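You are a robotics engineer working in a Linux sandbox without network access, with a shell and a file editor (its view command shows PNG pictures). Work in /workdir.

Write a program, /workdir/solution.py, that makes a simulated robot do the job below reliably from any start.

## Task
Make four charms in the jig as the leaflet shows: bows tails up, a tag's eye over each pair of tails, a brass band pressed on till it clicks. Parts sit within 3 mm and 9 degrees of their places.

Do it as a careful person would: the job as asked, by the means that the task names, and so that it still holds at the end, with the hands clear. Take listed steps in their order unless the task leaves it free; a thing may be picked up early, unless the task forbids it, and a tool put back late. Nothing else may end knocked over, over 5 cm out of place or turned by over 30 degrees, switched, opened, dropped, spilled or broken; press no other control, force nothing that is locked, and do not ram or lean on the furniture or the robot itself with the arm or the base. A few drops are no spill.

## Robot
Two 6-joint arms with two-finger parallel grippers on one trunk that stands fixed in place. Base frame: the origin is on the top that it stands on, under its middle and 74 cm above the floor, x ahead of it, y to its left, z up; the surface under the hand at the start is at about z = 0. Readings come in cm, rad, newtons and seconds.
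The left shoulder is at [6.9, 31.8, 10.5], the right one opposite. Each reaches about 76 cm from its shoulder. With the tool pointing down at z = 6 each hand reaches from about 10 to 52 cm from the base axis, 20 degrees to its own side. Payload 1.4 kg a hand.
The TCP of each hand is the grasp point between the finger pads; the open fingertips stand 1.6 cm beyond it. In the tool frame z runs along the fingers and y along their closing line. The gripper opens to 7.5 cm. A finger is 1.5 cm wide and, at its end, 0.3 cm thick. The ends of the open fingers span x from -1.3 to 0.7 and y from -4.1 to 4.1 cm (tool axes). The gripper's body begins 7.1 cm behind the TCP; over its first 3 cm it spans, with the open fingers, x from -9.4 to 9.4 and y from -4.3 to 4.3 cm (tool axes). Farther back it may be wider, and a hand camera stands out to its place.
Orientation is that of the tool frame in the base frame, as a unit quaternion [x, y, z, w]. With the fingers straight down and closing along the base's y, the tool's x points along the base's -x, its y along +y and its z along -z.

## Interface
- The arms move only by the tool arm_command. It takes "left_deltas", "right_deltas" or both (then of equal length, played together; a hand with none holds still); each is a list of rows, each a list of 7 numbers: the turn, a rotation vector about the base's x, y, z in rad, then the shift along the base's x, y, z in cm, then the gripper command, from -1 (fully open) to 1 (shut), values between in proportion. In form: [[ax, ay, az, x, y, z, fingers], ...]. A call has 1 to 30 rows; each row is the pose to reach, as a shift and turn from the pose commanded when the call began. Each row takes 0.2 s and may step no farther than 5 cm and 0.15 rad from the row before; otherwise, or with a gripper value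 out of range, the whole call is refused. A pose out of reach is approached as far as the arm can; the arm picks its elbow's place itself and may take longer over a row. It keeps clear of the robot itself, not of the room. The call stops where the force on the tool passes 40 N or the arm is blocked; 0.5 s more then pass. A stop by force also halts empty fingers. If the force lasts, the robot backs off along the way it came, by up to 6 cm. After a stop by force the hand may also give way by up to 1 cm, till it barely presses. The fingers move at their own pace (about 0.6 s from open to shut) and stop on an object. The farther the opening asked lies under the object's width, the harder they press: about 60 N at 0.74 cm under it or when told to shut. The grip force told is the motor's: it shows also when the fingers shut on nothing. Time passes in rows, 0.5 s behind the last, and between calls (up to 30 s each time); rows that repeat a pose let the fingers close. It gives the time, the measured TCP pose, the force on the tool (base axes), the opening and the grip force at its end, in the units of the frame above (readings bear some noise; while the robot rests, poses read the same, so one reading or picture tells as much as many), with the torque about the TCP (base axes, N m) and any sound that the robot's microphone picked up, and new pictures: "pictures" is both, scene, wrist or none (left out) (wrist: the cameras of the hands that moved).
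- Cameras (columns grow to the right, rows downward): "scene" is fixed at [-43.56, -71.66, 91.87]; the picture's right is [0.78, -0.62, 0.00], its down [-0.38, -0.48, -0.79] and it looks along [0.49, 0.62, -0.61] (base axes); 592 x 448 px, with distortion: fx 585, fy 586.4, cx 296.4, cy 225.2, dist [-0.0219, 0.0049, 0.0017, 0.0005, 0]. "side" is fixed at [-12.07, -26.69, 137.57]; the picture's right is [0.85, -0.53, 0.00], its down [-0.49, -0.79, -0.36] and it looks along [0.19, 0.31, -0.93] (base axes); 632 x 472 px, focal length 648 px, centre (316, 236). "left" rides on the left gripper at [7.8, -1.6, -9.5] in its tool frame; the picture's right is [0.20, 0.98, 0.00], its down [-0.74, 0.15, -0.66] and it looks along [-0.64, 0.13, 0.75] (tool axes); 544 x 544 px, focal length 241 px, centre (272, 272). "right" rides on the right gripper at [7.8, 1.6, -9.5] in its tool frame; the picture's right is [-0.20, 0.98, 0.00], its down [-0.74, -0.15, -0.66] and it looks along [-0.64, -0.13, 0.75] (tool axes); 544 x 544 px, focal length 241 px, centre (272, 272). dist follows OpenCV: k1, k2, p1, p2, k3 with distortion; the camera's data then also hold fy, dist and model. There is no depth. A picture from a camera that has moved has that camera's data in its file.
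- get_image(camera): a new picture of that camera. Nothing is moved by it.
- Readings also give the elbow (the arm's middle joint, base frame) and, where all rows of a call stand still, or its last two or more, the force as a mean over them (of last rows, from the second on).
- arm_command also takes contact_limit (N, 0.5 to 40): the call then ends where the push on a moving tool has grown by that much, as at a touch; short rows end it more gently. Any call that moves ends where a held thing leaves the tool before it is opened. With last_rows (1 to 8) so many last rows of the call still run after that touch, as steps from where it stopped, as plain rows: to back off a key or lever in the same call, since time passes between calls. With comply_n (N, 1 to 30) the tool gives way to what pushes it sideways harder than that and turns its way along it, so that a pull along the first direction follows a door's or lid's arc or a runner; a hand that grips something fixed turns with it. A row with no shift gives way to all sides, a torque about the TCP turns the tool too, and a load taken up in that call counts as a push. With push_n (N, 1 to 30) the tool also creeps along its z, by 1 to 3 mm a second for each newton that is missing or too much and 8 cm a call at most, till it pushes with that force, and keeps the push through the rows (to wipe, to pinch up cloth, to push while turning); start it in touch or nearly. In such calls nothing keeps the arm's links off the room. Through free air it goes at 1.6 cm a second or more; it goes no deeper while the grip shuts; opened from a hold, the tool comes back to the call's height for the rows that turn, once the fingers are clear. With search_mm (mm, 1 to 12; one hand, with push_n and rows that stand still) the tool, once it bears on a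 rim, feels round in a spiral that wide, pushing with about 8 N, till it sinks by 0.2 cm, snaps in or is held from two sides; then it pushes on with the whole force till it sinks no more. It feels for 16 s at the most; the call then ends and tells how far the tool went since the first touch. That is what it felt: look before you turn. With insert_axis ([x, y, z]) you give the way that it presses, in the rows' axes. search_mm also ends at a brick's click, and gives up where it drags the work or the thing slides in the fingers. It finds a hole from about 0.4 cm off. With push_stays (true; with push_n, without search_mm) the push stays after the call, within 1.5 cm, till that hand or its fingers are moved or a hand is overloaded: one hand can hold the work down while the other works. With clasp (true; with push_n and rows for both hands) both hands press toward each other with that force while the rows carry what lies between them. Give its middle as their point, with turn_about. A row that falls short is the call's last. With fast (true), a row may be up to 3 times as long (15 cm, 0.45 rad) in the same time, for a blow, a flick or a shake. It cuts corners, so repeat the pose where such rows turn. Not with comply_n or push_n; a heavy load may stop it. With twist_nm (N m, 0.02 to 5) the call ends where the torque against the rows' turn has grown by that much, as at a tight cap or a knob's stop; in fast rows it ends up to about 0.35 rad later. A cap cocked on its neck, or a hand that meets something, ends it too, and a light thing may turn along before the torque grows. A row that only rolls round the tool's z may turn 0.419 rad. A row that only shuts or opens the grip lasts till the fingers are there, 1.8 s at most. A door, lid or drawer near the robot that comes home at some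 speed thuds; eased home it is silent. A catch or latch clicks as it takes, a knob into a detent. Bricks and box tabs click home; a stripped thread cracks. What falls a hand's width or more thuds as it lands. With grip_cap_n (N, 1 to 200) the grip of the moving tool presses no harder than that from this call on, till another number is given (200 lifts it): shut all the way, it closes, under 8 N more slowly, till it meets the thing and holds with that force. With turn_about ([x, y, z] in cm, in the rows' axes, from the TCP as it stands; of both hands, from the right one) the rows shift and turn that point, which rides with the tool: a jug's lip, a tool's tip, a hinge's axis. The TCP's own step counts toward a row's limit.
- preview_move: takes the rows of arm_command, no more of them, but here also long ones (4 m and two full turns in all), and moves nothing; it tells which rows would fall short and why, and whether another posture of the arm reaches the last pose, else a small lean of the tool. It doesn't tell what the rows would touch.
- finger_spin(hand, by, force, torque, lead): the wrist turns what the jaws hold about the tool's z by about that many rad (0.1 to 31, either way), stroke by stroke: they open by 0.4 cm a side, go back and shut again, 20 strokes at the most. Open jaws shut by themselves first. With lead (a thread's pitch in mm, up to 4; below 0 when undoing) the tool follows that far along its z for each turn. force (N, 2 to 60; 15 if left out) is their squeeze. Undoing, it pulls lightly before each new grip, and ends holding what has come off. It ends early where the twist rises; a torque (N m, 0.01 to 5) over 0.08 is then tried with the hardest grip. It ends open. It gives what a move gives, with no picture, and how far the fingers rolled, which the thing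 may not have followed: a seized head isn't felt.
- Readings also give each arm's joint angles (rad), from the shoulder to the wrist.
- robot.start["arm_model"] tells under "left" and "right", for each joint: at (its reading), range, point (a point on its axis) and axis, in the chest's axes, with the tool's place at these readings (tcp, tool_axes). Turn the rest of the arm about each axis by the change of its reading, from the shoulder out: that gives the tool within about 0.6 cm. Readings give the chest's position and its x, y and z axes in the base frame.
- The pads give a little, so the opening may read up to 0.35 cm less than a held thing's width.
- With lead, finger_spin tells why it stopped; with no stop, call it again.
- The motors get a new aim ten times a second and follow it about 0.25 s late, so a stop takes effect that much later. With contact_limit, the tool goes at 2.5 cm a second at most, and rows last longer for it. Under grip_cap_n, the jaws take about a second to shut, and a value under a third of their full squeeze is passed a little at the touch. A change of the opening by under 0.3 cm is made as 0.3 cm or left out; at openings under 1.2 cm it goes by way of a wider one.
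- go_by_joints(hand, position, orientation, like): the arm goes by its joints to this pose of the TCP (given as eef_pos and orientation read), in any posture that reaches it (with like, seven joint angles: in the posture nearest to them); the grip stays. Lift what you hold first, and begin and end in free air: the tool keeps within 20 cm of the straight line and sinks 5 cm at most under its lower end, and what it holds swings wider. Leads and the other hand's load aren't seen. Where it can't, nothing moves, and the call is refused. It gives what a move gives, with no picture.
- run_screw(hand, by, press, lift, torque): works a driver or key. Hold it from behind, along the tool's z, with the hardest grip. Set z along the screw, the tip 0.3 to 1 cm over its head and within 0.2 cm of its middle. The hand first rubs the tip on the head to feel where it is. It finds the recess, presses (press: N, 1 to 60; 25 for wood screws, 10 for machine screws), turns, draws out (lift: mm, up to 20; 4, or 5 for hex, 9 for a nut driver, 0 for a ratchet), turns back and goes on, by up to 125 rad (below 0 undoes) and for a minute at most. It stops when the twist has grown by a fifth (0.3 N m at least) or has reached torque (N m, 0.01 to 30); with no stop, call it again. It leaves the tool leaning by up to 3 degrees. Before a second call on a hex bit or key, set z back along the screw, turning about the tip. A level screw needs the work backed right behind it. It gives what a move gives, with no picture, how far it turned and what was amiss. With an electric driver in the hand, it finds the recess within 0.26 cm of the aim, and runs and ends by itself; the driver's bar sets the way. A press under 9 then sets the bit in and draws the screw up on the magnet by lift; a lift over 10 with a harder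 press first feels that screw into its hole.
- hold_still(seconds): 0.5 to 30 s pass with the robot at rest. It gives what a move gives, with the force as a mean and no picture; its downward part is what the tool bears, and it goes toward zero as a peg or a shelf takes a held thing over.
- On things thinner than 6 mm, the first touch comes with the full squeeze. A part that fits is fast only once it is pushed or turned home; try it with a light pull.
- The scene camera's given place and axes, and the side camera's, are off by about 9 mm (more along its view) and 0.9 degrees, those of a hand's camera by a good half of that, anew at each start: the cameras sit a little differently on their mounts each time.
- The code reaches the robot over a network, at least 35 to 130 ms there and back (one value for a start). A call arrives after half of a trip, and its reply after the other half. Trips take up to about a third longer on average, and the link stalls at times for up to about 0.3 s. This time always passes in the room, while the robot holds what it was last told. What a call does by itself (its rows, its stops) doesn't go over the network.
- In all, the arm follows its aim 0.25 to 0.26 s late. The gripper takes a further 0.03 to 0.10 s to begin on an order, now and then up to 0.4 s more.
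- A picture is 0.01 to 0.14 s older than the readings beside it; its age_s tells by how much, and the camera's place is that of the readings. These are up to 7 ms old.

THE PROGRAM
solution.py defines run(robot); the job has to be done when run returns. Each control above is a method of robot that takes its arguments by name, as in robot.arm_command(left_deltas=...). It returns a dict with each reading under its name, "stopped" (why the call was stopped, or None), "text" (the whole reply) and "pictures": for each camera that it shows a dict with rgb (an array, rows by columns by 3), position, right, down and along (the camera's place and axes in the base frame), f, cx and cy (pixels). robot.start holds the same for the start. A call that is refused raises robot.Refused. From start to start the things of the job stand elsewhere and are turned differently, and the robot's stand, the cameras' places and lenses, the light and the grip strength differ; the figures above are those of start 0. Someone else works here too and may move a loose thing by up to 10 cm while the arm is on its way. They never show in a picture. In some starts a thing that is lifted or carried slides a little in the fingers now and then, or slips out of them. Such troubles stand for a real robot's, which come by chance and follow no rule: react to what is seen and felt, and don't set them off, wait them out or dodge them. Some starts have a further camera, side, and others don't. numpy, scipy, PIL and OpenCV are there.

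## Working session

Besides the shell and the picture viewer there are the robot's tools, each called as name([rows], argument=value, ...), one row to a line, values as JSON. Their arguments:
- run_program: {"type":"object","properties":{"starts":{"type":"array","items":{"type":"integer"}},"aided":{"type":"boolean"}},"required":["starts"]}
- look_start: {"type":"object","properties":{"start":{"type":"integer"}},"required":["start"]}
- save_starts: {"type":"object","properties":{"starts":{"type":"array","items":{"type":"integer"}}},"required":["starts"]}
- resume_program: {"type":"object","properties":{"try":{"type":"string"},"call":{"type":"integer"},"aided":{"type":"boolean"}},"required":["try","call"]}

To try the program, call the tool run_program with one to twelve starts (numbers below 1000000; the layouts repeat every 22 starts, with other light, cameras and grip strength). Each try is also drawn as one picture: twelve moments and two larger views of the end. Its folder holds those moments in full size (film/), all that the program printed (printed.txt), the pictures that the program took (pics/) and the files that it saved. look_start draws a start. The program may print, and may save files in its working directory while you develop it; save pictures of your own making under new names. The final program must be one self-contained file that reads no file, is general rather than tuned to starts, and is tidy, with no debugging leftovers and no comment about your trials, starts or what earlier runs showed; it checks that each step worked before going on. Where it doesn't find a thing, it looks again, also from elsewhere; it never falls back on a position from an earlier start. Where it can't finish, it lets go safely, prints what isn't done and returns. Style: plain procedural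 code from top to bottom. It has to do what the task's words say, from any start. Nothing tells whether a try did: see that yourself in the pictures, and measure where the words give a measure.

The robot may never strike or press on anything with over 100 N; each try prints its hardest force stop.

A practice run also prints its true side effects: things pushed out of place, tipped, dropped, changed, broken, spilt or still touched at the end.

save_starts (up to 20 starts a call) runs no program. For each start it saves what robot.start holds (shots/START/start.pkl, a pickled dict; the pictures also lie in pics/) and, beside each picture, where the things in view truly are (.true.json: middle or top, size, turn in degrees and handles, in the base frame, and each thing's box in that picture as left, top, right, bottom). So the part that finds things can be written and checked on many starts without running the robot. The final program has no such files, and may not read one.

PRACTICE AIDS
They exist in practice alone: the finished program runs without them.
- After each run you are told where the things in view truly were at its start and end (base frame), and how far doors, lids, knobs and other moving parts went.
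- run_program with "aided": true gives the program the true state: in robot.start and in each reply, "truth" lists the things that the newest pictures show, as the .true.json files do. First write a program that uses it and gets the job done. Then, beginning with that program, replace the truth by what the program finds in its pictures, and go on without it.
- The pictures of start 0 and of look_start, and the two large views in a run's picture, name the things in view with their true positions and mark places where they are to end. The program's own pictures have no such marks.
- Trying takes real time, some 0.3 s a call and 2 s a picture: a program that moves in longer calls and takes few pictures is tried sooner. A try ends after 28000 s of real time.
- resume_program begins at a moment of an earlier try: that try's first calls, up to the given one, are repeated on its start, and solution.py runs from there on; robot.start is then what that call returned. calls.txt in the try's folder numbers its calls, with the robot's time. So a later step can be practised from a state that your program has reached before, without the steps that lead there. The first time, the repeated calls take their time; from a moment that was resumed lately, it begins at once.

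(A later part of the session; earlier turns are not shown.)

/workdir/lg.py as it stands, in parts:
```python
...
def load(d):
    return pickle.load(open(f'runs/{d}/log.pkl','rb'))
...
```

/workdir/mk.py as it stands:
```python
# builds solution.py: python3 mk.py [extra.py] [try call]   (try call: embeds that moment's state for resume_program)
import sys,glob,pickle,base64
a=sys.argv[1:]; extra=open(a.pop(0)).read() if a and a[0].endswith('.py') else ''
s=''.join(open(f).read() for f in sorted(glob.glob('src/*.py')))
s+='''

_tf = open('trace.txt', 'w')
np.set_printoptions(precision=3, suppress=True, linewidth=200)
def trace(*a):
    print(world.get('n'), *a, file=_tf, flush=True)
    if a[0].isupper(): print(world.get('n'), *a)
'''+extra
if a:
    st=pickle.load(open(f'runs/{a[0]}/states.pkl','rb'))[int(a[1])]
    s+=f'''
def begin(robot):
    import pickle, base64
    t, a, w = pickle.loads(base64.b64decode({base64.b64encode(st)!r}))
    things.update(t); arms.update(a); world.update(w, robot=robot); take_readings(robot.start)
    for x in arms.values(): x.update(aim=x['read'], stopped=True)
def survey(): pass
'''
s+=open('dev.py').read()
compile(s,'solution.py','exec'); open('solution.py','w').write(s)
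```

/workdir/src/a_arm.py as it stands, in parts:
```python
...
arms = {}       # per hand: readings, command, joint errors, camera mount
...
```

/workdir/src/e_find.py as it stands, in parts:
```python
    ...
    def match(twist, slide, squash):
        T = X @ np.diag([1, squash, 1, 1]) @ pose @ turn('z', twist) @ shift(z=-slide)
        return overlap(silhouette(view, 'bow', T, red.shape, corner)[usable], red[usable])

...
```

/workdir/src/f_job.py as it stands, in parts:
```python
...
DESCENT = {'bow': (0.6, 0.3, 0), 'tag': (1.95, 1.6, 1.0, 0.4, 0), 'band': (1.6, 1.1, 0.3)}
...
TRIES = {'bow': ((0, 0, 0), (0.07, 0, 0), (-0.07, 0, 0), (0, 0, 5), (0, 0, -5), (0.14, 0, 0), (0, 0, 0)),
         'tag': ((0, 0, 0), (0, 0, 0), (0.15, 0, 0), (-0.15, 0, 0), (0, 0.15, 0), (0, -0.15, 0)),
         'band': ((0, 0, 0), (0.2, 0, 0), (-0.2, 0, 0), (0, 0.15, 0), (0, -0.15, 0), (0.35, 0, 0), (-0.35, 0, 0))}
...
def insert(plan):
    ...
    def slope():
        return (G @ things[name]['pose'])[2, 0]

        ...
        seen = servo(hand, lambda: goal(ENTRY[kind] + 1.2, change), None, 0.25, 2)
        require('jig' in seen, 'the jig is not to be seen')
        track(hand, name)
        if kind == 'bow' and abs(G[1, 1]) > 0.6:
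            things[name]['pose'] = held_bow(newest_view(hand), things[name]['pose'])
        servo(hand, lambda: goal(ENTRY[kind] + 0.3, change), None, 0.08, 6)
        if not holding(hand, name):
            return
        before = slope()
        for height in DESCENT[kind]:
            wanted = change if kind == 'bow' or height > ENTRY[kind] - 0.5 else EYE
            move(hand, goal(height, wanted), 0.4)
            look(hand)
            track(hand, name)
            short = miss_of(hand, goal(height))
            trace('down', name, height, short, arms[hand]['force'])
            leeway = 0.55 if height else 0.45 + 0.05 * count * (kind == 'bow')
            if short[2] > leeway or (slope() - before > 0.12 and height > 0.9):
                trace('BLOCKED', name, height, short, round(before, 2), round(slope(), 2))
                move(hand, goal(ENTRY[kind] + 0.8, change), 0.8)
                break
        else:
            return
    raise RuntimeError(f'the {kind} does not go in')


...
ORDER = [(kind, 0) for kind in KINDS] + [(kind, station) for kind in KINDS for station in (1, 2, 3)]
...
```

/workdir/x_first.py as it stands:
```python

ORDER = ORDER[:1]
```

View /workdir/v/b.png

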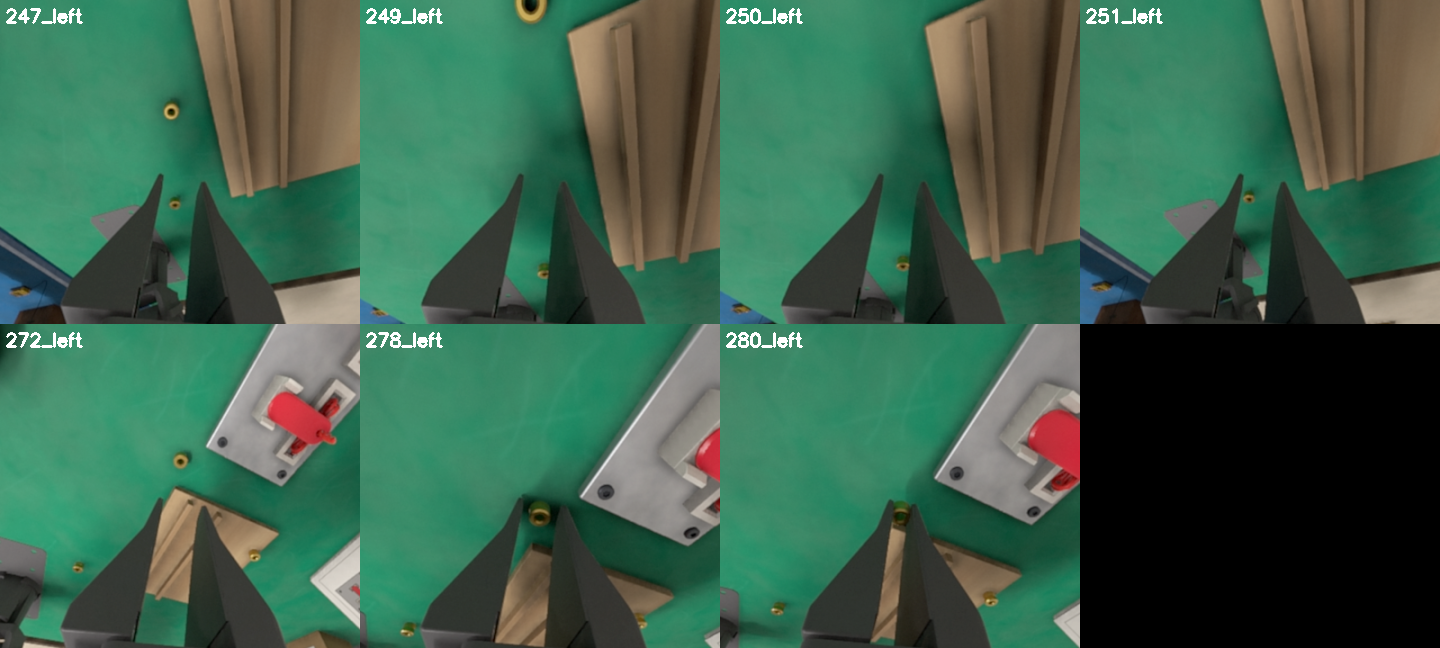

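```bash
cd /workdir && python3 - <<'E'
p='src/f_job.py'; s=open(p).read()
a="""        before = slope()
        for height in DESCENT[kind]:"""
b="""        before, free_force = slope(), arms[hand]['force'][2]
        for height in DESCENT[kind]:"""
assert s.count(a)==1; s=s.replace(a,b)
a="""            if short[2] > leeway or (slope() - before > 0.12 and height > 0.9):
"""
b="""            pressing = height > 0 and arms[hand]['force'][2] > free_force + 11
            if short[2] > leeway or pressing or (slope() - before > 0.12 and height > 0.9):
"""
assert s.count(a)==1; s=s.replace(a,b)
open(p,'w').write(s)
open('x_twist.py','w').write("\nORDER = ORDER[:1]\nTRIES['bow'] = ((0, 0, 16), (0, 0, -16)) + TRIES['bow']\n")
E
python3 - <<'E'
# how far the force grows over its free value in descents that went in
import glob,re,numpy as np,collections
rows=collections.defaultdict(list)
for f in sorted(glob.glob('/workdir/runs/0[1-4]*/trace.txt')):
    L=[l for l in open(f) if ' down ' in l or 'BLOCKED' in l or 'TROUBLE' in l or ' miss ' in l]
    free=None; cur=[]
    def flush(ok):
        if ok:
            for k,h,g,n in cur:
                if h>0: rows[k].append((round(g,1),h,f[14:27],n))
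        cur.clear()
    for l in L:
        m=re.match(r'(\d+) miss \[(.*?)\] \[(.*?)\]',l)
        if m: flush(True); free=float(m[3].split()[2]); continue
        m=re.match(r'(\d+) down (\w+) \d+ ([\d.]+) \[(.*?)\] \[(.*?)\]',l)
        if m and free is not None: cur.append((m[2],float(m[3]),float(m[5].split()[2])-free,m[1]))
        else: flush(False)
    flush(True)
for k in rows: print(k,len(rows[k]),sorted(rows[k])[::-1][:7])
E
python3 mk.py x_twist.py
```

```text
bow 960 [(10.1, 0.3, '010_start1/tr', '101'), (9.8, 0.3, '019_start78/t', '126'), (6.3, 0.3, '025_start9/tr', '257'), (5.9, 0.6, '019_start78/t', '106'), (5.8, 0.6, '036_start141/', '90'), (5.8, 0.3, '027_start10/t', '182'), (5.6, 0.6, '030_start135/', '105')]
tag 1800 [(21.6, 1.4, '010_start13/t', '208'), (20.7, 0.7, '010_start8/tr', '180'), (18.5, 1.4, '010_start8/tr', '179'), (11.8, 1.9, '010_start13/t', '207'), (11.4, 1.9, '010_start8/tr', '178'), (6.0, 0.4, '025_start3/tr', '143'), (5.7, 1.95, '024_start120/', '188')]
band 1185 [(8.0, 1.6, '018_start76/t', '200'), (7.0, 0.3, '012_start20/t', '246'), (6.7, 0.3, '012_start14/t', '161'), (5.7, 0.3, '011_start6/tr', '239'), (5.4, 0.3, '011_start2/tr', '214'), (5.3, 1.1, '012_start10/t', '145'), (5.2, 1.1, '011_start1/tr', '66')]
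```

run_program(starts=[190,14], aided=true)

```text
start 190: the program ran to its end; ended at 62 s after 40 calls; force stops 0; side effects: none; picture: runs/041_start190/film.png
truly, at the start (base frame, cm): stiff-tailed bow middle [11.4, 51.9, 2.8], turned -108.0 degrees; blank tag middle [14.2, -5.1, 2.0], turned -20.0 degrees; stiff-tailed bow middle [9.2, 45.0, 2.8], turned -108.0 degrees; blank tag middle [12.7, -9.2, 2.0], turned -20.0 degrees; blank tag middle [11.2, -13.4, 2.0], turned -20.0 degrees; blank tag middle [9.7, -17.5, 2.0], turned -20.0 degrees; brass crimp band middle [15.7, -15.7, 1.3], turned 126.0 degrees; brass crimp band middle [32.6, 16.9, 0.5], turned -68.0 degrees; leaflet middle [49.0, 20.7, 13.3], turned -96.0 degrees; box of crimp bands middle [58.6, -24.0, 4.0], turned -96.0 degrees; tag rest middle [14.8, -12.3, 0.9], turned -110.0 degrees; bow holder middle [13.4, 47.5, 0.8], turned -108.0 degrees; red cord cone middle [58.6, 62.0, 8.4], turned -90.0 degrees
truly, at the end (base frame, cm): stiff-tailed bow middle [11.4, 51.9, 2.8], turned -108.0 degrees; blank tag middle [14.2, -5.1, 2.0], turned -20.0 degrees; stiff-tailed bow middle [9.2, 45.0, 2.8], turned -108.0 degrees; blank tag middle [12.7, -9.2, 2.0], turned -20.0 degrees; stiff-tailed bow middle [17.5, 49.9, 2.8], turned -108.0 degrees; blank tag middle [11.2, -13.4, 2.0], turned -20.0 degrees; stiff-tailed bow middle [21.9, 29.8, 2.8], turned -89.0 degrees; blank tag middle [9.7, -17.5, 2.0], turned -20.0 degrees; brass crimp band middle [15.7, -15.7, 1.3], turned 126.0 degrees; bow holder middle [13.4, 47.5, 0.8], turned -108.0 degrees; tape measure middle [8.6, -82.2, 0.9], turned -90.0 degrees; dish middle [22.1, -81.0, 1.3], turned 0.0 degrees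; tag rest middle [14.8, -12.3, 0.9], turned -110.0 degrees
24 BLOCKED bow 12 0.3 [0.021 0.006 0.553] 0.0 0.0
29 BLOCKED bow 12 0.3 [-0.046  0.011  0.635] 0.0 0.0
calls 41 real 224 cpu 9

start 14: the program ran to its end; ended at 67 s after 43 calls; force stops 0; side effects: none; picture: runs/041_start14/film.png
truly, at the start (base frame, cm): stiff-tailed bow middle [11.4, 51.9, 2.8], turned -108.0 degrees; blank tag middle [14.2, -5.1, 2.0], turned -20.0 degrees; stiff-tailed bow middle [9.2, 45.0, 2.8], turned -108.0 degrees; blank tag middle [12.7, -9.2, 2.0], turned -20.0 degrees; stiff-tailed bow middle [17.5, 49.9, 2.8], turned -108.0 degrees; blank tag middle [11.2, -13.4, 2.0], turned -20.0 degrees; stiff-tailed bow middle [15.3, 43.1, 2.8], turned -108.0 degrees; blank tag middle [9.7, -17.5, 2.0], turned -20.0 degrees; brass crimp band middle [9.2, 17.9, 0.5], turned -40.0 degrees; brass crimp band middle [15.7, -15.7, 1.3], turned 126.0 degrees; brass crimp band middle [19.5, -4.9, 1.3], turned -20.0 degrees; brass crimp band middle [32.6, 16.9, 0.5], turned -68.0 degrees; leaflet middle [49.0, 20.7, 13.3], turned -96.0 degrees; box of crimp bands middle [58.6, -24.0, 4.0], turned -96.0 degrees; tag rest middle [14.8, -12.3, 0.9], turned -110.0 degrees; bow holder middle [13.4, 47.5, 0.8], turned -108.0 degrees
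truly, at the end (base frame, cm): stiff-tailed bow middle [11.4, 51.9, 2.8], turned -108.0 degrees; blank tag middle [14.2, -5.1, 2.0], turned -20.0 degrees; stiff-tailed bow middle [9.2, 45.0, 2.8], turned -108.0 degrees; blank tag middle [12.7, -9.2, 2.0], turned -20.0 degrees; stiff-tailed bow middle [17.5, 49.9, 2.8], turned -108.0 degrees; blank tag middle [11.2, -13.4, 2.0], turned -20.0 degrees; stiff-tailed bow middle [21.9, 29.9, 2.8], turned -89.0 degrees; blank tag middle [9.7, -17.5, 2.0], turned -20.0 degrees; brass crimp band middle [9.2, 17.9, 0.5], turned -40.0 degrees; brass crimp band middle [15.7, -15.7, 1.3], turned 126.0 degrees; brass crimp band middle [19.5, -4.9, 1.3], turned -20.0 degrees; brass crimp band middle [32.6, 16.9, 0.5], turned -68.0 degrees; bow holder middle [13.3, 47.5, 0.8], turned -108.0 degrees; tape measure middle [8.6, -82.2, 0.9], turned -90.0 degrees; dish middle [22.1, -81.0, 1.3], turned 0.0 degrees; tag rest middle [14.8, -12.3, 0.9], turned -110.0 degrees
26 BLOCKED bow 12 0.3 [0.035 0.019 0.565] 0.0 0.0
31 BLOCKED bow 12 0.3 [-0.111  0.006  0.655] 0.0 0.0
calls 44 real 247 cpu 9
```

```bash
cd /workdir && cp old/solution_037_final.py solution.py; for s in 190 14; do grep -v align runs/041_start$s/trace.txt | tail -32 | grep "down\|miss\|BLOCK" | cut -c1-150; echo; done; python3 - <<'E'
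import pickle
for d in ('040_start190','041_start190'):
    L=pickle.load(open(f'/workdir/runs/{d}/log.pkl','rb'))
    for i,(n,kw,r) in enumerate(L):
        if 19<i<33: print(i,r['left_eef_pos'],r['left_contact_force'],r['left_finger_gap'],r['stopped'],len(kw.get('left_deltas',[])),[round(x,2) for x in kw.get('left_deltas',[[0]])[-1]])
E
```

```text
14 miss [-0.057 -0.02  -0.05 ] [-0.1  1.2  0.9] ['jig', 'holder', 'bow 12']
15 miss [ 0.049 -0.028 -0.1  ] [0.6 0.5 1.3] ['jig', 'holder', 'bow 12']
16 miss [-0.036 -0.069 -0.048] [-1.5  0.6  1.4] ['jig', 'holder', 'bow 12']
21 miss [ 0.066 -0.035  0.152] [0.2 0.1 0.4] ['jig', 'holder']
22 miss [-0.003 -0.035 -0.059] [-0.3 -0.1  0.6] ['jig', 'holder']
23 down bow 12 0.6 [0.026 0.001 0.266] [-0.1  0.3  3.2]
24 down bow 12 0.3 [0.021 0.006 0.553] [0.5 0.3 7.5]
24 BLOCKED bow 12 0.3 [0.021 0.006 0.553] 0.0 0.0
26 miss [0.115 0.04  0.025] [ 0.9  0.6 -1.6] ['jig', 'holder']
27 miss [-0.067 -0.017  0.084] [0.4 0.4 0.3] ['jig', 'holder']
28 down bow 12 0.6 [-0.025  0.007  0.328] [-2.2  0.9  4.2]
29 down bow 12 0.3 [-0.046  0.011  0.635] [ 2.6  0.5 11.2]
29 BLOCKED bow 12 0.3 [-0.046  0.011  0.635] 0.0 0.0
31 miss [0.081 0.054 0.007] [-3.6  0.2 -3.2] ['jig', 'holder']
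32 miss [-0.014  0.     0.084] [1.6 0.9 2.1] ['jig', 'holder']
33 down bow 12 0.6 [ 0.015 -0.028  0.145] [-0.6 -0.1  1.1]
34 down bow 12 0.3 [ 0.011 -0.029  0.013] [ 0.7 -0.5 -0.1]
35 down bow 12 0 [ 0.004 -0.016  0.051] [ 0.4 -2.1  2.9]

14 miss [-0.037  0.102  0.073] [-0.2  2.1  1.5] ['jig', 'holder', 'bow 12']
15 miss [ 0.058  0.026 -0.098] [0.9 1.1 2. ] ['jig', 'holder', 'bow 12']
16 miss [-0.032 -0.063 -0.034] [1.  0.5 0.9] ['jig', 'holder', 'bow 12']
21 miss [ 0.08  -0.067 -0.072] [1.7 0.  2.1] ['jig', 'holder']
22 miss [-0.066 -0.01  -0.14 ] [0.6 1.  2.4] ['jig', 'holder']
23 miss [-0.111 -0.004 -0.207] [-1.5 -0.9 -0.2] ['jig', 'holder']
24 miss [0.047 0.006 0.009] [1.8 0.2 0.3] ['jig', 'holder']
25 down bow 12 0.6 [0.037 0.03  0.274] [-2.3 -0.3  3. ]
26 down bow 12 0.3 [0.035 0.019 0.565] [ 1.4 -0.7  7.7]
26 BLOCKED bow 12 0.3 [0.035 0.019 0.565] 0.0 0.0
28 miss [ 0.016 -0.045 -0.05 ] [-0.3 -0.2 -1.1] ['jig', 'holder']
29 miss [-0.015 -0.027  0.093] [-0.2  0.   1.3] ['jig', 'holder']
30 down bow 12 0.6 [-0.112  0.003  0.36 ] [ 1.2 -0.1  6.4]
31 down bow 12 0.3 [-0.111  0.006  0.655] [ 1.4 -0.1 11.4]
31 BLOCKED bow 12 0.3 [-0.111  0.006  0.655] 0.0 0.0
33 miss [0.173 0.039 0.018] [ 2.9 -0.5 -0.4] ['jig', 'holder']
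34 miss [0.073 0.072 0.131] [-2.5 -0.7 -0.5] ['jig', 'holder']
35 miss [ 0.027  0.067 -0.008] [-0.2  1.1  0.8] ['jig', 'holder']
36 down bow 12 0.6 [0.056 0.043 0.164] [1.1 0.4 3.2]
37 down bow 12 0.3 [ 0.039  0.014 -0.086] [-0.4 -0.2  1. ]
38 down bow 12 0 [ 0.03  -0.006  0.073] [-1.9  0.1  2.4]

20 [21.96, 30.08, 10.68] [2.2, 1.6, 1.8] 0.24 None 7 [-0.01, -0.03, 0.31, 6.86, -13.25, -0.32, 1.0]
21 [21.9, 29.86, 6.53] [2.2, -0.1, 2.8] 0.24 None 3 [-0.0, 0.01, -0.0, -0.16, -0.17, -4.36, 1.0]
22 [21.68, 29.87, 5.47] [1.2, 0.0, 1.9] 0.24 None 1 [0.0, 0.0, 0.0, -0.08, 0.12, -0.99, 1.0]
23 [21.77, 29.93, 5.43] [-1.0, 0.5, -1.6] 0.24 None 1 [0.0, -0.0, 0.0, 0.16, 0.06, 0.23, 1.0]
24 [21.73, 29.93, 5.08] [2.2, 0.0, 1.0] 0.24 None 2 [0.0, -0.0, 0.0, -0.07, 0.05, -0.62, 1.0]
25 [21.73, 29.97, 4.6] [-0.4, 0.1, 0.8] 0.24 None 2 [0.0, 0.0, 0.0, -0.03, 0.01, -0.44, 1.0]
26 [21.73, 29.95, 4.38] [0.9, -0.7, 2.6] 0.24 None 1 [0.0, 0.0, -0.0, 0.05, 0.01, -0.26, 1.0]
27 [21.75, 29.96, 4.28] [-0.3, -0.3, 0.7] 1.32 None 2 [0.0, 0.0, 0.0, 0.0, 0.0, 0.0, 0.65]
28 [21.77, 29.9, 6.34] [0.5, 0.4, -1.4] 1.32 None 4 [-0.0, -0.01, -0.0, 0.04, -0.0, 2.44, 0.65]
29 [21.69, 30.0, 10.55] [-0.1, -0.5, -1.5] 1.32 None 3 [-0.0, -0.01, -0.0, -0.06, 0.06, 4.15, 0.65]
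30 [12.81, 48.66, 16.26] [0.2, -1.4, -1.7] 1.32 None 8 [0.0, 0.01, 0.95, -9.02, 18.61, 5.38, 0.65]
31 [12.8, 48.67, 16.26] [-0.1, -1.4, -2.2] 1.32 None 1 [0, 0, 0, 0, 0, 0, 0.65]
20 [22.07, 30.09, 10.78] [1.2, 0.8, 0.6] 0.21 None 7 [-0.0, -0.03, 0.31, 6.8, -13.15, -0.32, 1.0]
21 [21.84, 29.94, 6.65] [0.2, 0.1, 0.4] 0.21 None 3 [0.0, 0.0, 0.29, -0.2, -0.05, -4.27, 1.0]
22 [21.78, 29.92, 5.54] [-0.3, -0.1, 0.6] 0.21 None 1 [-0.0, 0.01, 0.0, -0.02, 0.1, -1.0, 1.0]
23 [21.8, 29.98, 5.25] [-0.1, 0.3, 3.2] 0.21 None 2 [-0.0, 0.0, -0.01, 0.01, 0.03, -0.54, 1.0]
24 [21.8, 29.97, 5.22] [0.5, 0.3, 7.5] 0.21 None 2 [-0.0, -0.0, -0.01, -0.01, -0.03, -0.41, 1.0]
25 [21.58, 29.92, 5.69] [-0.4, 0.2, -2.6] 0.21 None 2 [0.0, -0.01, 0.0, 0.14, -0.01, 1.52, 1.0]
26 [21.85, 29.99, 6.6] [0.9, 0.6, -1.6] 0.21 None 6 [-0.01, 0.01, -0.57, 0.11, 0.03, 0.77, 1.0]
27 [21.69, 29.96, 5.75] [0.4, 0.4, 0.3] 0.21 None 1 [0.0, 0.0, -0.0, -0.2, -0.05, -1.09, 1.0]
28 [21.77, 29.93, 5.35] [-2.2, 0.9, 4.2] 0.21 None 2 [0.0, 0.0, 0.01, -0.01, 0.05, -0.72, 1.0]
29 [21.76, 29.92, 5.33] [2.6, 0.5, 11.2] 0.21 None 2 [-0.0, 0.0, 0.0, -0.01, 0.0, -0.47, 1.0]
30 [21.62, 29.97, 5.7] [0.7, -1.5, -0.3] 0.21 None 2 [-0.0, -0.0, -0.0, 0.14, -0.01, 1.47, 1.0]
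31 [21.84, 29.98, 6.54] [-3.6, 0.2, -3.2] 0.21 None 3 [0.0, -0.01, 0.29, 0.09, -0.01, 0.86, 1.0]
32 [21.78, 29.9, 5.67] [1.6, 0.9, 2.1] 0.21 None 1 [0.0, 0.01, -0.01, -0.17, -0.07, -1.16, 1.0]
```

```bash
cd /workdir && cp old/src_037/*.py src/ && python3 final.py && cmp solution.py old/solution_037_final.py && echo identical
```

```text
unused top: ['run']
unused in calibrate_mount {'X'}
1851 lines; longest 120
identical
```

run_program(starts=[194,195,196,197,198,199,200,201,202,203,204,205], aided=false)

```text
start 194: the program ran to its end; ended at 488 s after 309 calls; force stops 0; side effects: none; picture: runs/042_start194/film.png
truly, at the start (base frame, cm): stiff-tailed bow middle [19.8, 36.3, 2.8], turned -107.0 degrees; blank tag middle [34.2, -18.1, 2.0], turned -16.0 degrees; stiff-tailed bow middle [17.7, 29.4, 2.8], turned -107.0 degrees; blank tag middle [33.0, -22.3, 2.0], turned -16.0 degrees; stiff-tailed bow middle [25.9, 34.4, 2.8], turned -107.0 degrees; blank tag middle [31.8, -26.5, 2.0], turned -16.0 degrees; stiff-tailed bow middle [23.8, 27.5, 2.8], turned -107.0 degrees; blank tag middle [30.6, -30.8, 2.0], turned -16.0 degrees; brass crimp band middle [30.0, -12.4, 0.5], turned 81.0 degrees; brass crimp band middle [25.9, -9.2, 1.3], turned 10.0 degrees; brass crimp band middle [16.2, 11.2, 0.5], turned 9.0 degrees; brass crimp band middle [17.6, -21.2, 0.5], turned 174.0 degrees; tag rest middle [35.3, -25.2, 0.9], turned -106.0 degrees; leaflet middle [49.9, 12.3, 13.3], turned -107.0 degrees; bow holder middle [21.8, 31.9, 0.8], turned -107.0 degrees; box of crimp bands middle [63.6, -39.0, 4.0], turned -96.0 degrees
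truly, at the end (base frame, cm): stiff-tailed bow middle [26.9, 1.6, 2.8], turned -90.0 degrees; blank tag middle [25.0, -4.9, 2.8], turned 1.0 degrees; stiff-tailed bow middle [26.9, -4.8, 2.8], turned -90.0 degrees; blank tag middle [25.0, 1.7, 2.8], turned -1.0 degrees; stiff-tailed bow middle [26.9, 14.9, 2.8], turned -90.0 degrees; blank tag middle [25.0, 8.3, 2.8], turned 1.0 degrees; stiff-tailed bow middle [26.9, 8.4, 2.8], turned -90.0 degrees; blank tag middle [25.1, 14.9, 2.8], turned 0.0 degrees; brass crimp band middle [26.9, 8.4, 3.5], turned -23.0 degrees; brass crimp band middle [26.9, 14.9, 3.5], turned -80.0 degrees; brass crimp band middle [26.9, 1.6, 3.5], turned 54.0 degrees; brass crimp band middle [26.9, -4.8, 3.5], turned 140.0 degrees; bow holder middle [21.8, 31.9, 0.8], turned -107.0 degrees; tag rest middle [35.3, -25.2, 0.9], turned -106.0 degrees

start 195: the program ran to its end; ended at 394 s after 287 calls; force stops 0; side effects: none; picture: runs/042_start195/film.png
truly, at the start (base frame, cm): stiff-tailed bow middle [17.8, 44.1, 2.8], turned -80.0 degrees; blank tag middle [28.6, -10.3, 2.0], turned 6.0 degrees; stiff-tailed bow middle [19.1, 37.0, 2.8], turned -80.0 degrees; blank tag middle [29.1, -14.7, 2.0], turned 6.0 degrees; stiff-tailed bow middle [24.1, 45.2, 2.8], turned -80.0 degrees; blank tag middle [29.6, -19.1, 2.0], turned 6.0 degrees; stiff-tailed bow middle [25.4, 38.1, 2.8], turned -80.0 degrees; blank tag middle [30.0, -23.5, 2.0], turned 6.0 degrees; brass crimp band middle [8.6, -11.1, 0.5], turned 46.0 degrees; brass crimp band middle [25.3, 11.0, 1.3], turned -69.0 degrees; brass crimp band middle [32.7, -4.5, 0.5], turned -102.0 degrees; brass crimp band middle [24.2, 7.8, 1.3], turned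 162.0 degrees; leaflet middle [49.4, 26.8, 13.3], turned -86.0 degrees; tag rest middle [32.3, -16.6, 0.9], turned -84.0 degrees; box of crimp bands middle [63.6, -29.0, 4.0], turned -96.0 degrees; bow holder middle [21.6, 41.1, 0.8], turned -80.0 degrees
truly, at the end (base frame, cm): stiff-tailed bow middle [26.9, 11.7, 2.8], turned -90.0 degrees; blank tag middle [25.1, 24.9, 2.8], turned 0.0 degrees; stiff-tailed bow middle [26.9, 5.1, 2.8], turned -90.0 degrees; blank tag middle [25.0, 18.3, 2.8], turned 1.0 degrees; stiff-tailed bow middle [26.9, 18.3, 2.8], turned -90.0 degrees; blank tag middle [25.1, 5.1, 2.8], turned 0.0 degrees; stiff-tailed bow middle [26.9, 24.9, 2.8], turned -90.0 degrees; blank tag middle [25.1, 11.7, 2.8], turned -1.0 degrees; brass crimp band middle [26.9, 5.1, 3.5], turned 57.0 degrees; brass crimp band middle [26.9, 24.9, 3.5], turned -69.0 degrees; brass crimp band middle [26.9, 11.7, 3.5], turned -12.0 degrees; brass crimp band middle [26.9, 18.3, 3.5], turned 146.0 degrees; bow holder middle [21.6, 41.1, 0.8], turned -80.0 degrees; tag rest middle [32.3, -16.6, 0.9], turned -84.0 degrees; leaflet middle [49.4, 26.8, 13.3], turned -86.0 degrees; dish middle [27.1, -86.0, 1.3], turned 0.0 degrees

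start 196: the program ran to its end; ended at 371 s after 276 calls; force stops 0; side effects: none; picture: runs/042_start196/film.png
truly, at the start (base frame, cm): stiff-tailed bow middle [14.0, 46.1, 2.8], turned -56.0 degrees; blank tag middle [19.5, -5.7, 2.0], turned -13.0 degrees; stiff-tailed bow middle [18.0, 40.1, 2.8], turned -56.0 degrees; blank tag middle [18.5, -10.0, 2.0], turned -13.0 degrees; stiff-tailed bow middle [19.3, 49.7, 2.8], turned -56.0 degrees; blank tag middle [17.5, -14.2, 2.0], turned -13.0 degrees; stiff-tailed bow middle [23.3, 43.7, 2.8], turned -56.0 degrees; blank tag middle [16.5, -18.5, 2.0], turned -13.0 degrees; brass crimp band middle [40.6, 8.1, 0.5], turned 35.0 degrees; brass crimp band middle [35.2, -13.7, 0.5], turned -104.0 degrees; brass crimp band middle [30.7, -32.7, 0.5], turned -2.0 degrees; brass crimp band middle [12.5, 15.9, 0.5], turned -166.0 degrees; box of crimp bands middle [63.6, -29.0, 4.0], turned -96.0 degrees; tag rest middle [20.9, -12.8, 0.9], turned -103.0 degrees; bow holder middle [18.6, 44.9, 0.8], turned -56.0 degrees; leaflet middle [54.4, 5.2, 13.3], turned -91.0 degrees
truly, at the end (base frame, cm): stiff-tailed bow middle [26.9, 11.8, 2.8], turned -90.0 degrees; blank tag middle [25.1, 24.9, 2.8], turned 0.0 degrees; stiff-tailed bow middle [26.9, 5.1, 2.8], turned -90.0 degrees; blank tag middle [25.0, 18.3, 2.8], turned 1.0 degrees; stiff-tailed bow middle [26.9, 18.3, 2.8], turned -90.0 degrees; blank tag middle [25.0, 11.7, 2.8], turned 1.0 degrees; stiff-tailed bow middle [26.9, 24.9, 2.8], turned -90.0 degrees; blank tag middle [25.1, 5.1, 2.8], turned 0.0 degrees; brass crimp band middle [26.9, 24.9, 3.5], turned 95.0 degrees; brass crimp band middle [26.9, 18.3, 3.5],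 turned -60.0 degrees; brass crimp band middle [26.9, 11.8, 3.5], turned -50.0 degrees; brass crimp band middle [26.9, 5.1, 3.5], turned -152.0 degrees; bow holder middle [18.6, 44.9, 0.8], turned -56.0 degrees; tag rest middle [20.9, -12.8, 0.9], turned -103.0 degrees; dish middle [27.1, -86.0, 1.3], turned 0.0 degrees

start 197: the program ran to its end; ended at 497 s after 337 calls; force stops 0; side effects: none; picture: runs/042_start197/film.png
truly, at the start (base frame, cm): stiff-tailed bow middle [12.5, 48.0, 2.8], turned -66.0 degrees; blank tag middle [26.7, -10.5, 2.0], turned 13.0 degrees; stiff-tailed bow middle [15.4, 41.5, 2.8], turned -66.0 degrees; blank tag middle [27.7, -14.8, 2.0], turned 13.0 degrees; stiff-tailed bow middle [18.3, 50.6, 2.8], turned -66.0 degrees; blank tag middle [28.7, -19.1, 2.0], turned 13.0 degrees; stiff-tailed bow middle [21.3, 44.1, 2.8], turned -66.0 degrees; blank tag middle [29.8, -23.4, 2.0], turned 13.0 degrees; leaflet middle [46.4, 22.6, 13.3], turned -89.0 degrees; tag rest middle [31.1, -16.2, 0.9], turned -77.0 degrees; bow holder middle [16.9, 46.0, 0.8], turned -66.0 degrees; box of crimp bands middle [63.6, -29.0, 4.0], turned -96.0 degrees; red cord cone middle [63.6, 57.0, 8.4], turned -90.0 degrees
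truly, at the end (base frame, cm): stiff-tailed bow middle [26.9, 11.8, 2.8], turned -90.0 degrees; blank tag middle [25.0, 24.9, 2.8], turned 0.0 degrees; stiff-tailed bow middle [26.9, 5.1, 2.8], turned -90.0 degrees; blank tag middle [25.1, 18.3, 2.8], turned 0.0 degrees; stiff-tailed bow middle [26.9, 18.3, 2.8], turned -90.0 degrees; blank tag middle [25.0, 5.1, 2.8], turned -1.0 degrees; stiff-tailed bow middle [26.9, 24.9, 2.8], turned -90.0 degrees; blank tag middle [25.0, 11.8, 2.8], turned -1.0 degrees; brass crimp band middle [26.9, 5.1, 3.5], turned 166.0 degrees; brass crimp band middle [26.9, 18.3, 3.5], turned -7.0 degrees; brass crimp band middle [26.9, 11.8, 3.5], turned 111.0 degrees; bow holder middle [16.8, 46.0, 0.8], turned -66.0 degrees; tag rest middle [31.1, -16.2, 0.9], turned -77.0 degrees; tape measure middle [13.6, -87.2, 0.9], turned -90.0 degrees; leaflet middle [46.4, 22.6, 13.3], turned -89.0 degrees; dish middle [27.1, -86.0, 1.3], turned 0.0 degrees

start 198: the program ran to its end; ended at 369 s after 264 calls; force stops 0; side effects: none; picture: runs/042_start198/film.png
truly, at the start (base frame, cm): stiff-tailed bow middle [15.5, 41.3, 2.8], turned -50.0 degrees; blank tag middle [17.6, -4.5, 2.0], turned -32.0 degrees; stiff-tailed bow middle [20.0, 35.8, 2.8], turned -50.0 degrees; blank tag middle [15.3, -8.3, 2.0], turned -32.0 degrees; stiff-tailed bow middle [20.4, 45.4, 2.8], turned -50.0 degrees; blank tag middle [12.9, -12.0, 2.0], turned -32.0 degrees; stiff-tailed bow middle [25.0, 39.9, 2.8], turned -50.0 degrees; blank tag middle [10.6, -15.7, 2.0], turned -32.0 degrees; brass crimp band middle [33.8, -7.3, 0.5], turned 39.0 degrees; brass crimp band middle [26.2, -7.4, 1.3], turned -97.0 degrees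; brass crimp band middle [39.4, 14.2, 0.5], turned 19.0 degrees; brass crimp band middle [37.3, 3.7, 0.5], turned 178.0 degrees; bow holder middle [20.2, 40.6, 0.8], turned -50.0 degrees; box of crimp bands middle [63.6, -29.0, 4.0], turned -96.0 degrees; tag rest middle [16.7, -11.7, 0.9], turned -122.0 degrees
truly, at the end (base frame, cm): stiff-tailed bow middle [26.9, 5.2, 2.8], turned -90.0 degrees; blank tag middle [25.1, 24.9, 2.8], turned -1.0 degrees; stiff-tailed bow middle [26.9, 11.6, 2.8], turned -90.0 degrees; blank tag middle [25.1, 18.3, 2.8], turned 0.0 degrees; stiff-tailed bow middle [26.9, 24.9, 2.8], turned -90.0 degrees; blank tag middle [25.1, 11.7, 2.8], turned 0.0 degrees; stiff-tailed bow middle [26.9, 18.3, 2.8], turned -90.0 degrees; blank tag middle [25.1, 5.1, 2.8], turned 0.0 degrees; brass crimp band middle [26.9, 11.6, 3.5], turned -27.0 degrees; brass crimp band middle [26.9, 5.2, 3.5], turned -159.0 degrees; brass crimp band middle [26.9, 24.9, 3.5], turned 51.0 degrees; brass crimp band middle [26.9, 18.3, 3.5], turned -153.0 degrees; bow holder middle [20.2, 40.6, 0.8], turned -50.0 degrees; tag rest middle [16.7, -11.7, 0.9], turned -122.0 degrees; dish middle [27.1, -86.0, 1.3], turned 0.0 degrees

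start 199: the program ran to its end; ended at 376 s after 275 calls; force stops 0; side effects: none; picture: runs/042_start199/film.png
truly, at the start (base frame, cm): stiff-tailed bow middle [13.5, 44.7, 2.8], turned -74.0 degrees; blank tag middle [19.8, -11.0, 2.0], turned 17.0 degrees; stiff-tailed bow middle [15.4, 37.8, 2.8], turned -74.0 degrees; blank tag middle [21.1, -15.2, 2.0], turned 17.0 degrees; stiff-tailed bow middle [19.6, 46.5, 2.8], turned -74.0 degrees; blank tag middle [22.5, -19.4, 2.0], turned 17.0 degrees; stiff-tailed bow middle [21.6, 39.5, 2.8], turned -74.0 degrees; blank tag middle [23.8, -23.6, 2.0], turned 17.0 degrees; brass crimp band middle [15.2, 27.0, 0.5], turned -25.0 degrees; brass crimp band middle [39.2, -9.4, 0.5], turned -51.0 degrees; brass crimp band middle [34.7, 10.6, 0.5], turned 48.0 degrees; brass crimp band middle [33.3, 15.7, 0.5], turned -9.0 degrees; leaflet middle [52.3, 21.0, 13.3], turned -84.0 degrees; tag rest middle [24.7, -16.4, 0.9], turned -73.0 degrees; box of crimp bands middle [63.6, -29.0, 4.0], turned -96.0 degrees; bow holder middle [17.5, 42.1, 0.8], turned -74.0 degrees
truly, at the end (base frame, cm): stiff-tailed bow middle [26.9, 11.8, 2.8], turned -90.0 degrees; blank tag middle [25.0, 25.0, 2.8], turned 1.0 degrees; stiff-tailed bow middle [26.9, 5.1, 2.8], turned -90.0 degrees; blank tag middle [25.1, 18.3, 2.8], turned -2.0 degrees; stiff-tailed bow middle [26.9, 18.2, 2.8], turned -90.0 degrees; blank tag middle [25.0, 11.7, 2.8], turned 1.0 degrees; stiff-tailed bow middle [26.9, 25.0, 2.8], turned -90.0 degrees; blank tag middle [25.0, 5.1, 2.8], turned 0.0 degrees; brass crimp band middle [26.9, 5.1, 3.5], turned -40.0 degrees; brass crimp band middle [26.9, 11.8, 3.5], turned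 -68.0 degrees; brass crimp band middle [26.9, 25.0, 3.5], turned 57.0 degrees; brass crimp band middle [26.9, 18.2, 3.5], turned 6.0 degrees; bow holder middle [17.5, 42.1, 0.8], turned -74.0 degrees; tag rest middle [24.7, -16.4, 0.9], turned -73.0 degrees; dish middle [27.1, -86.0, 1.3], turned 0.0 degrees

start 200: the program ran to its end; ended at 363 s after 283 calls; force stops 0; side effects: none; picture: runs/042_start200/film.png
truly, at the start (base frame, cm): stiff-tailed bow middle [29.5, 57.1, 2.8], turned -78.0 degrees; blank tag middle [30.2, 10.1, 2.0], turned 2.0 degrees; stiff-tailed bow middle [31.0, 50.0, 2.8], turned -78.0 degrees; blank tag middle [30.4, 5.7, 2.0], turned 2.0 degrees; stiff-tailed bow middle [35.7, 58.4, 2.8], turned -78.0 degrees; blank tag middle [30.6, 1.3, 2.0], turned 2.0 degrees; stiff-tailed bow middle [37.2, 51.4, 2.8], turned -78.0 degrees; blank tag middle [30.7, -3.1, 2.0], turned 2.0 degrees; brass crimp band middle [27.6, 38.3, 0.5], turned 91.0 degrees; brass crimp band middle [30.0, 24.7, 0.5], turned 18.0 degrees; leaflet middle [52.2, 30.2, 13.3], turned -90.0 degrees; box of crimp bands middle [58.6, -19.0, 4.0], turned -96.0 degrees; bow holder middle [33.3, 54.2, 0.8], turned -78.0 degrees; tag rest middle [33.5, 3.6, 0.9], turned -88.0 degrees; red cord cone middle [58.6, 67.0, 8.4], turned -90.0 degrees
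truly, at the end (base frame, cm): stiff-tailed bow middle [21.9, 28.2, 2.8], turned -90.0 degrees; blank tag middle [20.1, 34.9, 2.8], turned 0.0 degrees; stiff-tailed bow middle [21.9, 34.9, 2.8], turned -90.0 degrees; blank tag middle [20.0, 28.3, 2.8], turned 0.0 degrees; stiff-tailed bow middle [21.9, 15.1, 2.8], turned -90.0 degrees; blank tag middle [20.1, 21.7, 2.8], turned -1.0 degrees; stiff-tailed bow middle [21.9, 21.7, 2.8], turned -90.0 degrees; blank tag middle [20.1, 15.1, 2.8], turned 1.0 degrees; brass crimp band middle [21.9, 15.1, 3.5], turned -21.0 degrees; brass crimp band middle [21.9, 21.7, 3.5], turned 57.0 degrees; brass crimp band middle [21.9, 28.2, 3.5], turned -85.0 degrees; bow holder middle [33.3, 54.2, 0.8], turned -78.0 degrees; dish middle [22.1, -76.0, 1.3], turned 0.0 degrees; leaflet middle [52.2, 30.2, 13.3], turned -90.0 degrees

start 201: the program ran to its end; ended at 381 s after 270 calls; force stops 0; side effects: none; picture: runs/042_start201/film.png
truly, at the start (base frame, cm): stiff-tailed bow middle [13.7, 6.8, 2.8], turned -122.0 degrees; blank tag middle [17.1, -37.3, 2.0], turned 0.0 degrees; stiff-tailed bow middle [9.8, 0.7, 2.8], turned -122.0 degrees; blank tag middle [17.2, -41.7, 2.0], turned 0.0 degrees; stiff-tailed bow middle [19.1, 3.4, 2.8], turned -122.0 degrees; blank tag middle [17.2, -46.1, 2.0], turned 0.0 degrees; stiff-tailed bow middle [15.2, -2.7, 2.8], turned -122.0 degrees; blank tag middle [17.2, -50.5, 2.0], turned 0.0 degrees; brass crimp band middle [33.5, -54.0, 0.5], turned -3.0 degrees; brass crimp band middle [16.1, -12.9, 0.5], turned -177.0 degrees; brass crimp band middle [33.7, -43.6, 0.5], turned -175.0 degrees; brass crimp band middle [32.4, -22.6, 0.5], turned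 178.0 degrees; tag rest middle [20.2, -43.8, 0.9], turned -90.0 degrees; red cord cone middle [63.6, 27.0, 8.4], turned -90.0 degrees; bow holder middle [14.5, 2.0, 0.8], turned -122.0 degrees; leaflet middle [49.7, -9.2, 13.3], turned -102.0 degrees
truly, at the end (base frame, cm): stiff-tailed bow middle [26.9, -5.1, 2.8], turned 90.0 degrees; blank tag middle [25.1, -24.8, 2.8], turned 0.0 degrees; stiff-tailed bow middle [26.9, -24.9, 2.8], turned -90.0 degrees; blank tag middle [25.1, -5.1, 2.8], turned 0.0 degrees; stiff-tailed bow middle [26.9, -18.2, 2.8], turned 90.0 degrees; blank tag middle [25.0, -11.7, 2.8], turned 0.0 degrees; stiff-tailed bow middle [26.9, -11.7, 2.8], turned 90.0 degrees; blank tag middle [25.0, -18.2, 2.8], turned 0.0 degrees; brass crimp band middle [26.9, -24.9, 3.5], turned 137.0 degrees; brass crimp band middle [26.9, -5.1, 3.5], turned 147.0 degrees; tag rest middle [20.2, -43.8, 0.9], turned -90.0 degrees; bow holder middle [14.4, 2.0, 0.8], turned -122.0 degrees; red cord cone middle [63.6, 27.0, 8.4], turned -90.0 degrees

start 202: the program ran to its end; ended at 342 s after 262 calls; force stops 0; side effects: none; picture: runs/042_start202/film.png
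truly, at the start (base frame, cm): stiff-tailed bow middle [27.0, 17.6, 2.8], turned -82.0 degrees; blank tag middle [22.1, -40.2, 2.0], turned -12.0 degrees; stiff-tailed bow middle [28.1, 10.5, 2.8], turned -82.0 degrees; blank tag middle [21.1, -44.5, 2.0], turned -12.0 degrees; stiff-tailed bow middle [33.4, 18.5, 2.8], turned -82.0 degrees; blank tag middle [20.2, -48.8, 2.0], turned -12.0 degrees; stiff-tailed bow middle [34.4, 11.4, 2.8], turned -82.0 degrees; blank tag middle [19.2, -53.1, 2.0], turned -12.0 degrees; brass crimp band middle [36.7, -22.6, 0.5], turned -96.0 degrees; brass crimp band middle [31.8, -25.1, 0.5], turned -37.0 degrees; brass crimp band middle [28.6, -33.3, 0.5], turned 101.0 degrees; brass crimp band middle [31.6, -21.0, 0.5], turned 78.0 degrees; bow holder middle [30.7, 14.5, 0.8], turned -82.0 degrees; red cord cone middle [63.6, 27.0, 8.4], turned -90.0 degrees; tag rest middle [23.6, -47.3, 0.9], turned -102.0 degrees; leaflet middle [53.9, -4.0, 13.3], turned -76.0 degrees
truly, at the end (base frame, cm): stiff-tailed bow middle [26.9, -5.1, 2.8], turned -90.0 degrees; blank tag middle [25.0, -5.1, 2.8], turned -1.0 degrees; stiff-tailed bow middle [26.9, -11.6, 2.8], turned -90.0 degrees; blank tag middle [25.1, -11.7, 2.8], turned 1.0 degrees; stiff-tailed bow middle [26.9, -24.9, 2.8], turned -90.0 degrees; blank tag middle [25.1, -18.2, 2.8], turned 1.0 degrees; stiff-tailed bow middle [26.9, -18.2, 2.8], turned -90.0 degrees; blank tag middle [25.0, -24.9, 2.8], turned 1.0 degrees; brass crimp band middle [26.9, -18.2, 3.5], turned -97.0 degrees; brass crimp band middle [26.9, -5.1, 3.5], turned -38.0 degrees; brass crimp band middle [26.9, -11.6, 3.5], turned 79.0 degrees; tag rest middle [23.6, -47.3, 0.9], turned -102.0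 degrees; bow holder middle [30.7, 14.5, 0.8], turned -82.0 degrees; red cord cone middle [63.6, 27.0, 8.4], turned -90.0 degrees

start 203: the program ran to its end; ended at 379 s after 268 calls; force stops 0; side effects: none; picture: runs/042_start203/film.png
truly, at the start (base frame, cm): stiff-tailed bow middle [24.5, 36.1, 2.8], turned -65.0 degrees; blank tag middle [22.7, -18.8, 2.0], turned -21.0 degrees; stiff-tailed bow middle [27.5, 29.6, 2.8], turned -65.0 degrees; blank tag middle [21.1, -22.9, 2.0], turned -21.0 degrees; stiff-tailed bow middle [30.3, 38.8, 2.8], turned -65.0 degrees; blank tag middle [19.6, -27.0, 2.0], turned -21.0 degrees; stiff-tailed bow middle [33.3, 32.2, 2.8], turned -65.0 degrees; blank tag middle [18.0, -31.1, 2.0], turned -21.0 degrees; brass crimp band middle [33.1, -5.0, 0.5], turned 41.0 degrees; brass crimp band middle [51.5, -23.9, 0.5], turned 145.0 degrees; brass crimp band middle [36.9, -24.6, 0.5], turned 9.0 degrees; brass crimp band middle [34.3, 10.1, 0.5], turned -177.0 degrees; bow holder middle [28.9, 34.2, 0.8], turned -65.0 degrees; tag rest middle [23.2, -26.0, 0.9], turned -111.0 degrees; leaflet middle [52.3, 6.4, 13.3], turned -98.0 degrees; box of crimp bands middle [63.6, -39.0, 4.0], turned -96.0 degrees
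truly, at the end (base frame, cm): stiff-tailed bow middle [26.9, 8.3, 2.8], turned -90.0 degrees; blank tag middle [25.0, 14.8, 2.8], turned 1.0 degrees; stiff-tailed bow middle [26.9, -4.8, 2.8], turned -90.0 degrees; blank tag middle [25.0, 1.7, 2.8], turned 0.0 degrees; stiff-tailed bow middle [26.9, 14.9, 2.8], turned -90.0 degrees; blank tag middle [25.0, 8.3, 2.8], turned 0.0 degrees; stiff-tailed bow middle [26.9, 1.8, 2.8], turned -90.0 degrees; blank tag middle [25.0, -4.8, 2.8], turned 0.0 degrees; brass crimp band middle [26.9, 8.3, 3.5], turned 160.0 degrees; brass crimp band middle [26.9, -4.8, 3.5], turned 172.0 degrees; brass crimp band middle [26.9, 1.8, 3.5], turned 7.0 degrees; brass crimp band middle [26.9, 14.9, 3.5], turned -171.0 degrees; bow holder middle [28.9, 34.2, 0.8], turned -66.0 degrees; tag rest middle [23.2, -26.0, 0.9], turned -111.0 degrees

start 204: the program ran to its end; ended at 352 s after 261 calls; force stops 0; side effects: none; picture: runs/042_start204/film.png
truly, at the start (base frame, cm): stiff-tailed bow middle [19.3, 14.3, 2.8], turned -77.0 degrees; blank tag middle [16.8, -39.2, 2.0], turned -20.0 degrees; stiff-tailed bow middle [20.8, 7.3, 2.8], turned -77.0 degrees; blank tag middle [15.4, -43.4, 2.0], turned -20.0 degrees; stiff-tailed bow middle [25.5, 15.7, 2.8], turned -77.0 degrees; blank tag middle [13.9, -47.5, 2.0], turned -20.0 degrees; stiff-tailed bow middle [27.1, 8.7, 2.8], turned -77.0 degrees; blank tag middle [12.4, -51.6, 2.0], turned -20.0 degrees; brass crimp band middle [17.8, -64.0, 0.5], turned 11.0 degrees; brass crimp band middle [39.2, -43.9, 0.5], turned -9.0 degrees; brass crimp band middle [33.2, -16.5, 0.5], turned -9.0 degrees; brass crimp band middle [33.2, -19.7, 0.5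], turned 120.0 degrees; leaflet middle [57.1, -14.0, 13.3], turned -96.0 degrees; red cord cone middle [63.6, 27.0, 8.4], turned -90.0 degrees; bow holder middle [23.2, 11.5, 0.8], turned -77.0 degrees; tag rest middle [17.4, -46.4, 0.9], turned -110.0 degrees
truly, at the end (base frame, cm): stiff-tailed bow middle [26.9, -18.3, 2.8], turned -90.0 degrees; blank tag middle [25.0, -24.9, 2.8], turned 0.0 degrees; stiff-tailed bow middle [26.9, -5.0, 2.8], turned -90.0 degrees; blank tag middle [25.1, -5.1, 2.8], turned 1.0 degrees; stiff-tailed bow middle [26.9, -24.9, 2.8], turned -90.0 degrees; blank tag middle [25.0, -11.7, 2.8], turned 0.0 degrees; stiff-tailed bow middle [26.9, -11.7, 2.8], turned -90.0 degrees; blank tag middle [25.0, -18.3, 2.8], turned 0.0 degrees; brass crimp band middle [26.9, -24.9, 3.5], turned 100.0 degrees; brass crimp band middle [26.9, -18.3, 3.5], turned 37.0 degrees; brass crimp band middle [26.9, -5.0, 3.5], turned -24.0 degrees; brass crimp band middle [26.9, -11.7, 3.5], turned 124.0 degrees; tag rest middle [17.4, -46.4, 0.9], turned -110.0 degrees; bow holder middle [23.1, 11.5, 0.8], turned -77.0 degrees; red cord cone middle [63.6, 27.0, 8.4], turned -90.0 degrees

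start 205: the program ran to its end; ended at 421 s after 303 calls; force stops 0; side effects: none; picture: runs/042_start205/film.png
truly, at the start (base frame, cm): stiff-tailed bow middle [24.2, 30.9, 2.8], turned -123.0 degrees; blank tag middle [25.4, -29.9, 2.0], turned -23.0 degrees; stiff-tailed bow middle [20.3, 24.8, 2.8], turned -123.0 degrees; blank tag middle [23.7, -34.0, 2.0], turned -23.0 degrees; stiff-tailed bow middle [29.6, 27.4, 2.8], turned -123.0 degrees; blank tag middle [21.9, -38.0, 2.0], turned -23.0 degrees; stiff-tailed bow middle [25.7, 21.3, 2.8], turned -123.0 degrees; blank tag middle [20.2, -42.1, 2.0], turned -23.0 degrees; brass crimp band middle [32.6, -16.9, 0.5], turned 128.0 degrees; brass crimp band middle [9.0, -0.6, 0.5], turned 5.0 degrees; brass crimp band middle [27.1, -22.9, 0.5], turned -92.0 degrees; brass crimp band middle [41.4, -49.4, 0.5], turned 38.0 degrees; leaflet middle [49.9, -9.9, 13.3], turned -94.0 degrees; bow holder middle [25.0, 26.1, 0.8], turned -123.0 degrees; tag rest middle [25.6, -37.2, 0.9], turned -113.0 degrees; red cord cone middle [63.6, 37.0, 8.4], turned -90.0 degrees
truly, at the end (base frame, cm): stiff-tailed bow middle [26.9, -8.2, 2.8], turned -90.0 degrees; blank tag middle [25.1, -8.2, 2.8], turned 1.0 degrees; stiff-tailed bow middle [26.9, -14.9, 2.8], turned -90.0 degrees; blank tag middle [25.0, 4.9, 2.8], turned 0.0 degrees; stiff-tailed bow middle [26.9, -1.6, 2.8], turned -90.0 degrees; blank tag middle [25.0, -14.9, 2.8], turned -1.0 degrees; stiff-tailed bow middle [26.9, 5.0, 2.8], turned -90.0 degrees; blank tag middle [25.0, -1.7, 2.8], turned 0.0 degrees; brass crimp band middle [26.9, -1.6, 3.5], turned 112.0 degrees; brass crimp band middle [26.9, -14.9, 3.5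], turned -83.0 degrees; brass crimp band middle [26.9, 5.0, 3.5], turned -110.0 degrees; brass crimp band middle [26.9, -8.2, 3.5], turned 82.0 degrees; tag rest middle [25.6, -37.2, 0.9], turned -113.0 degrees; bow holder middle [25.0, 26.1, 0.8], turned -123.0 degrees; red cord cone middle [63.6, 37.0, 8.4], turned -90.0 degrees
```

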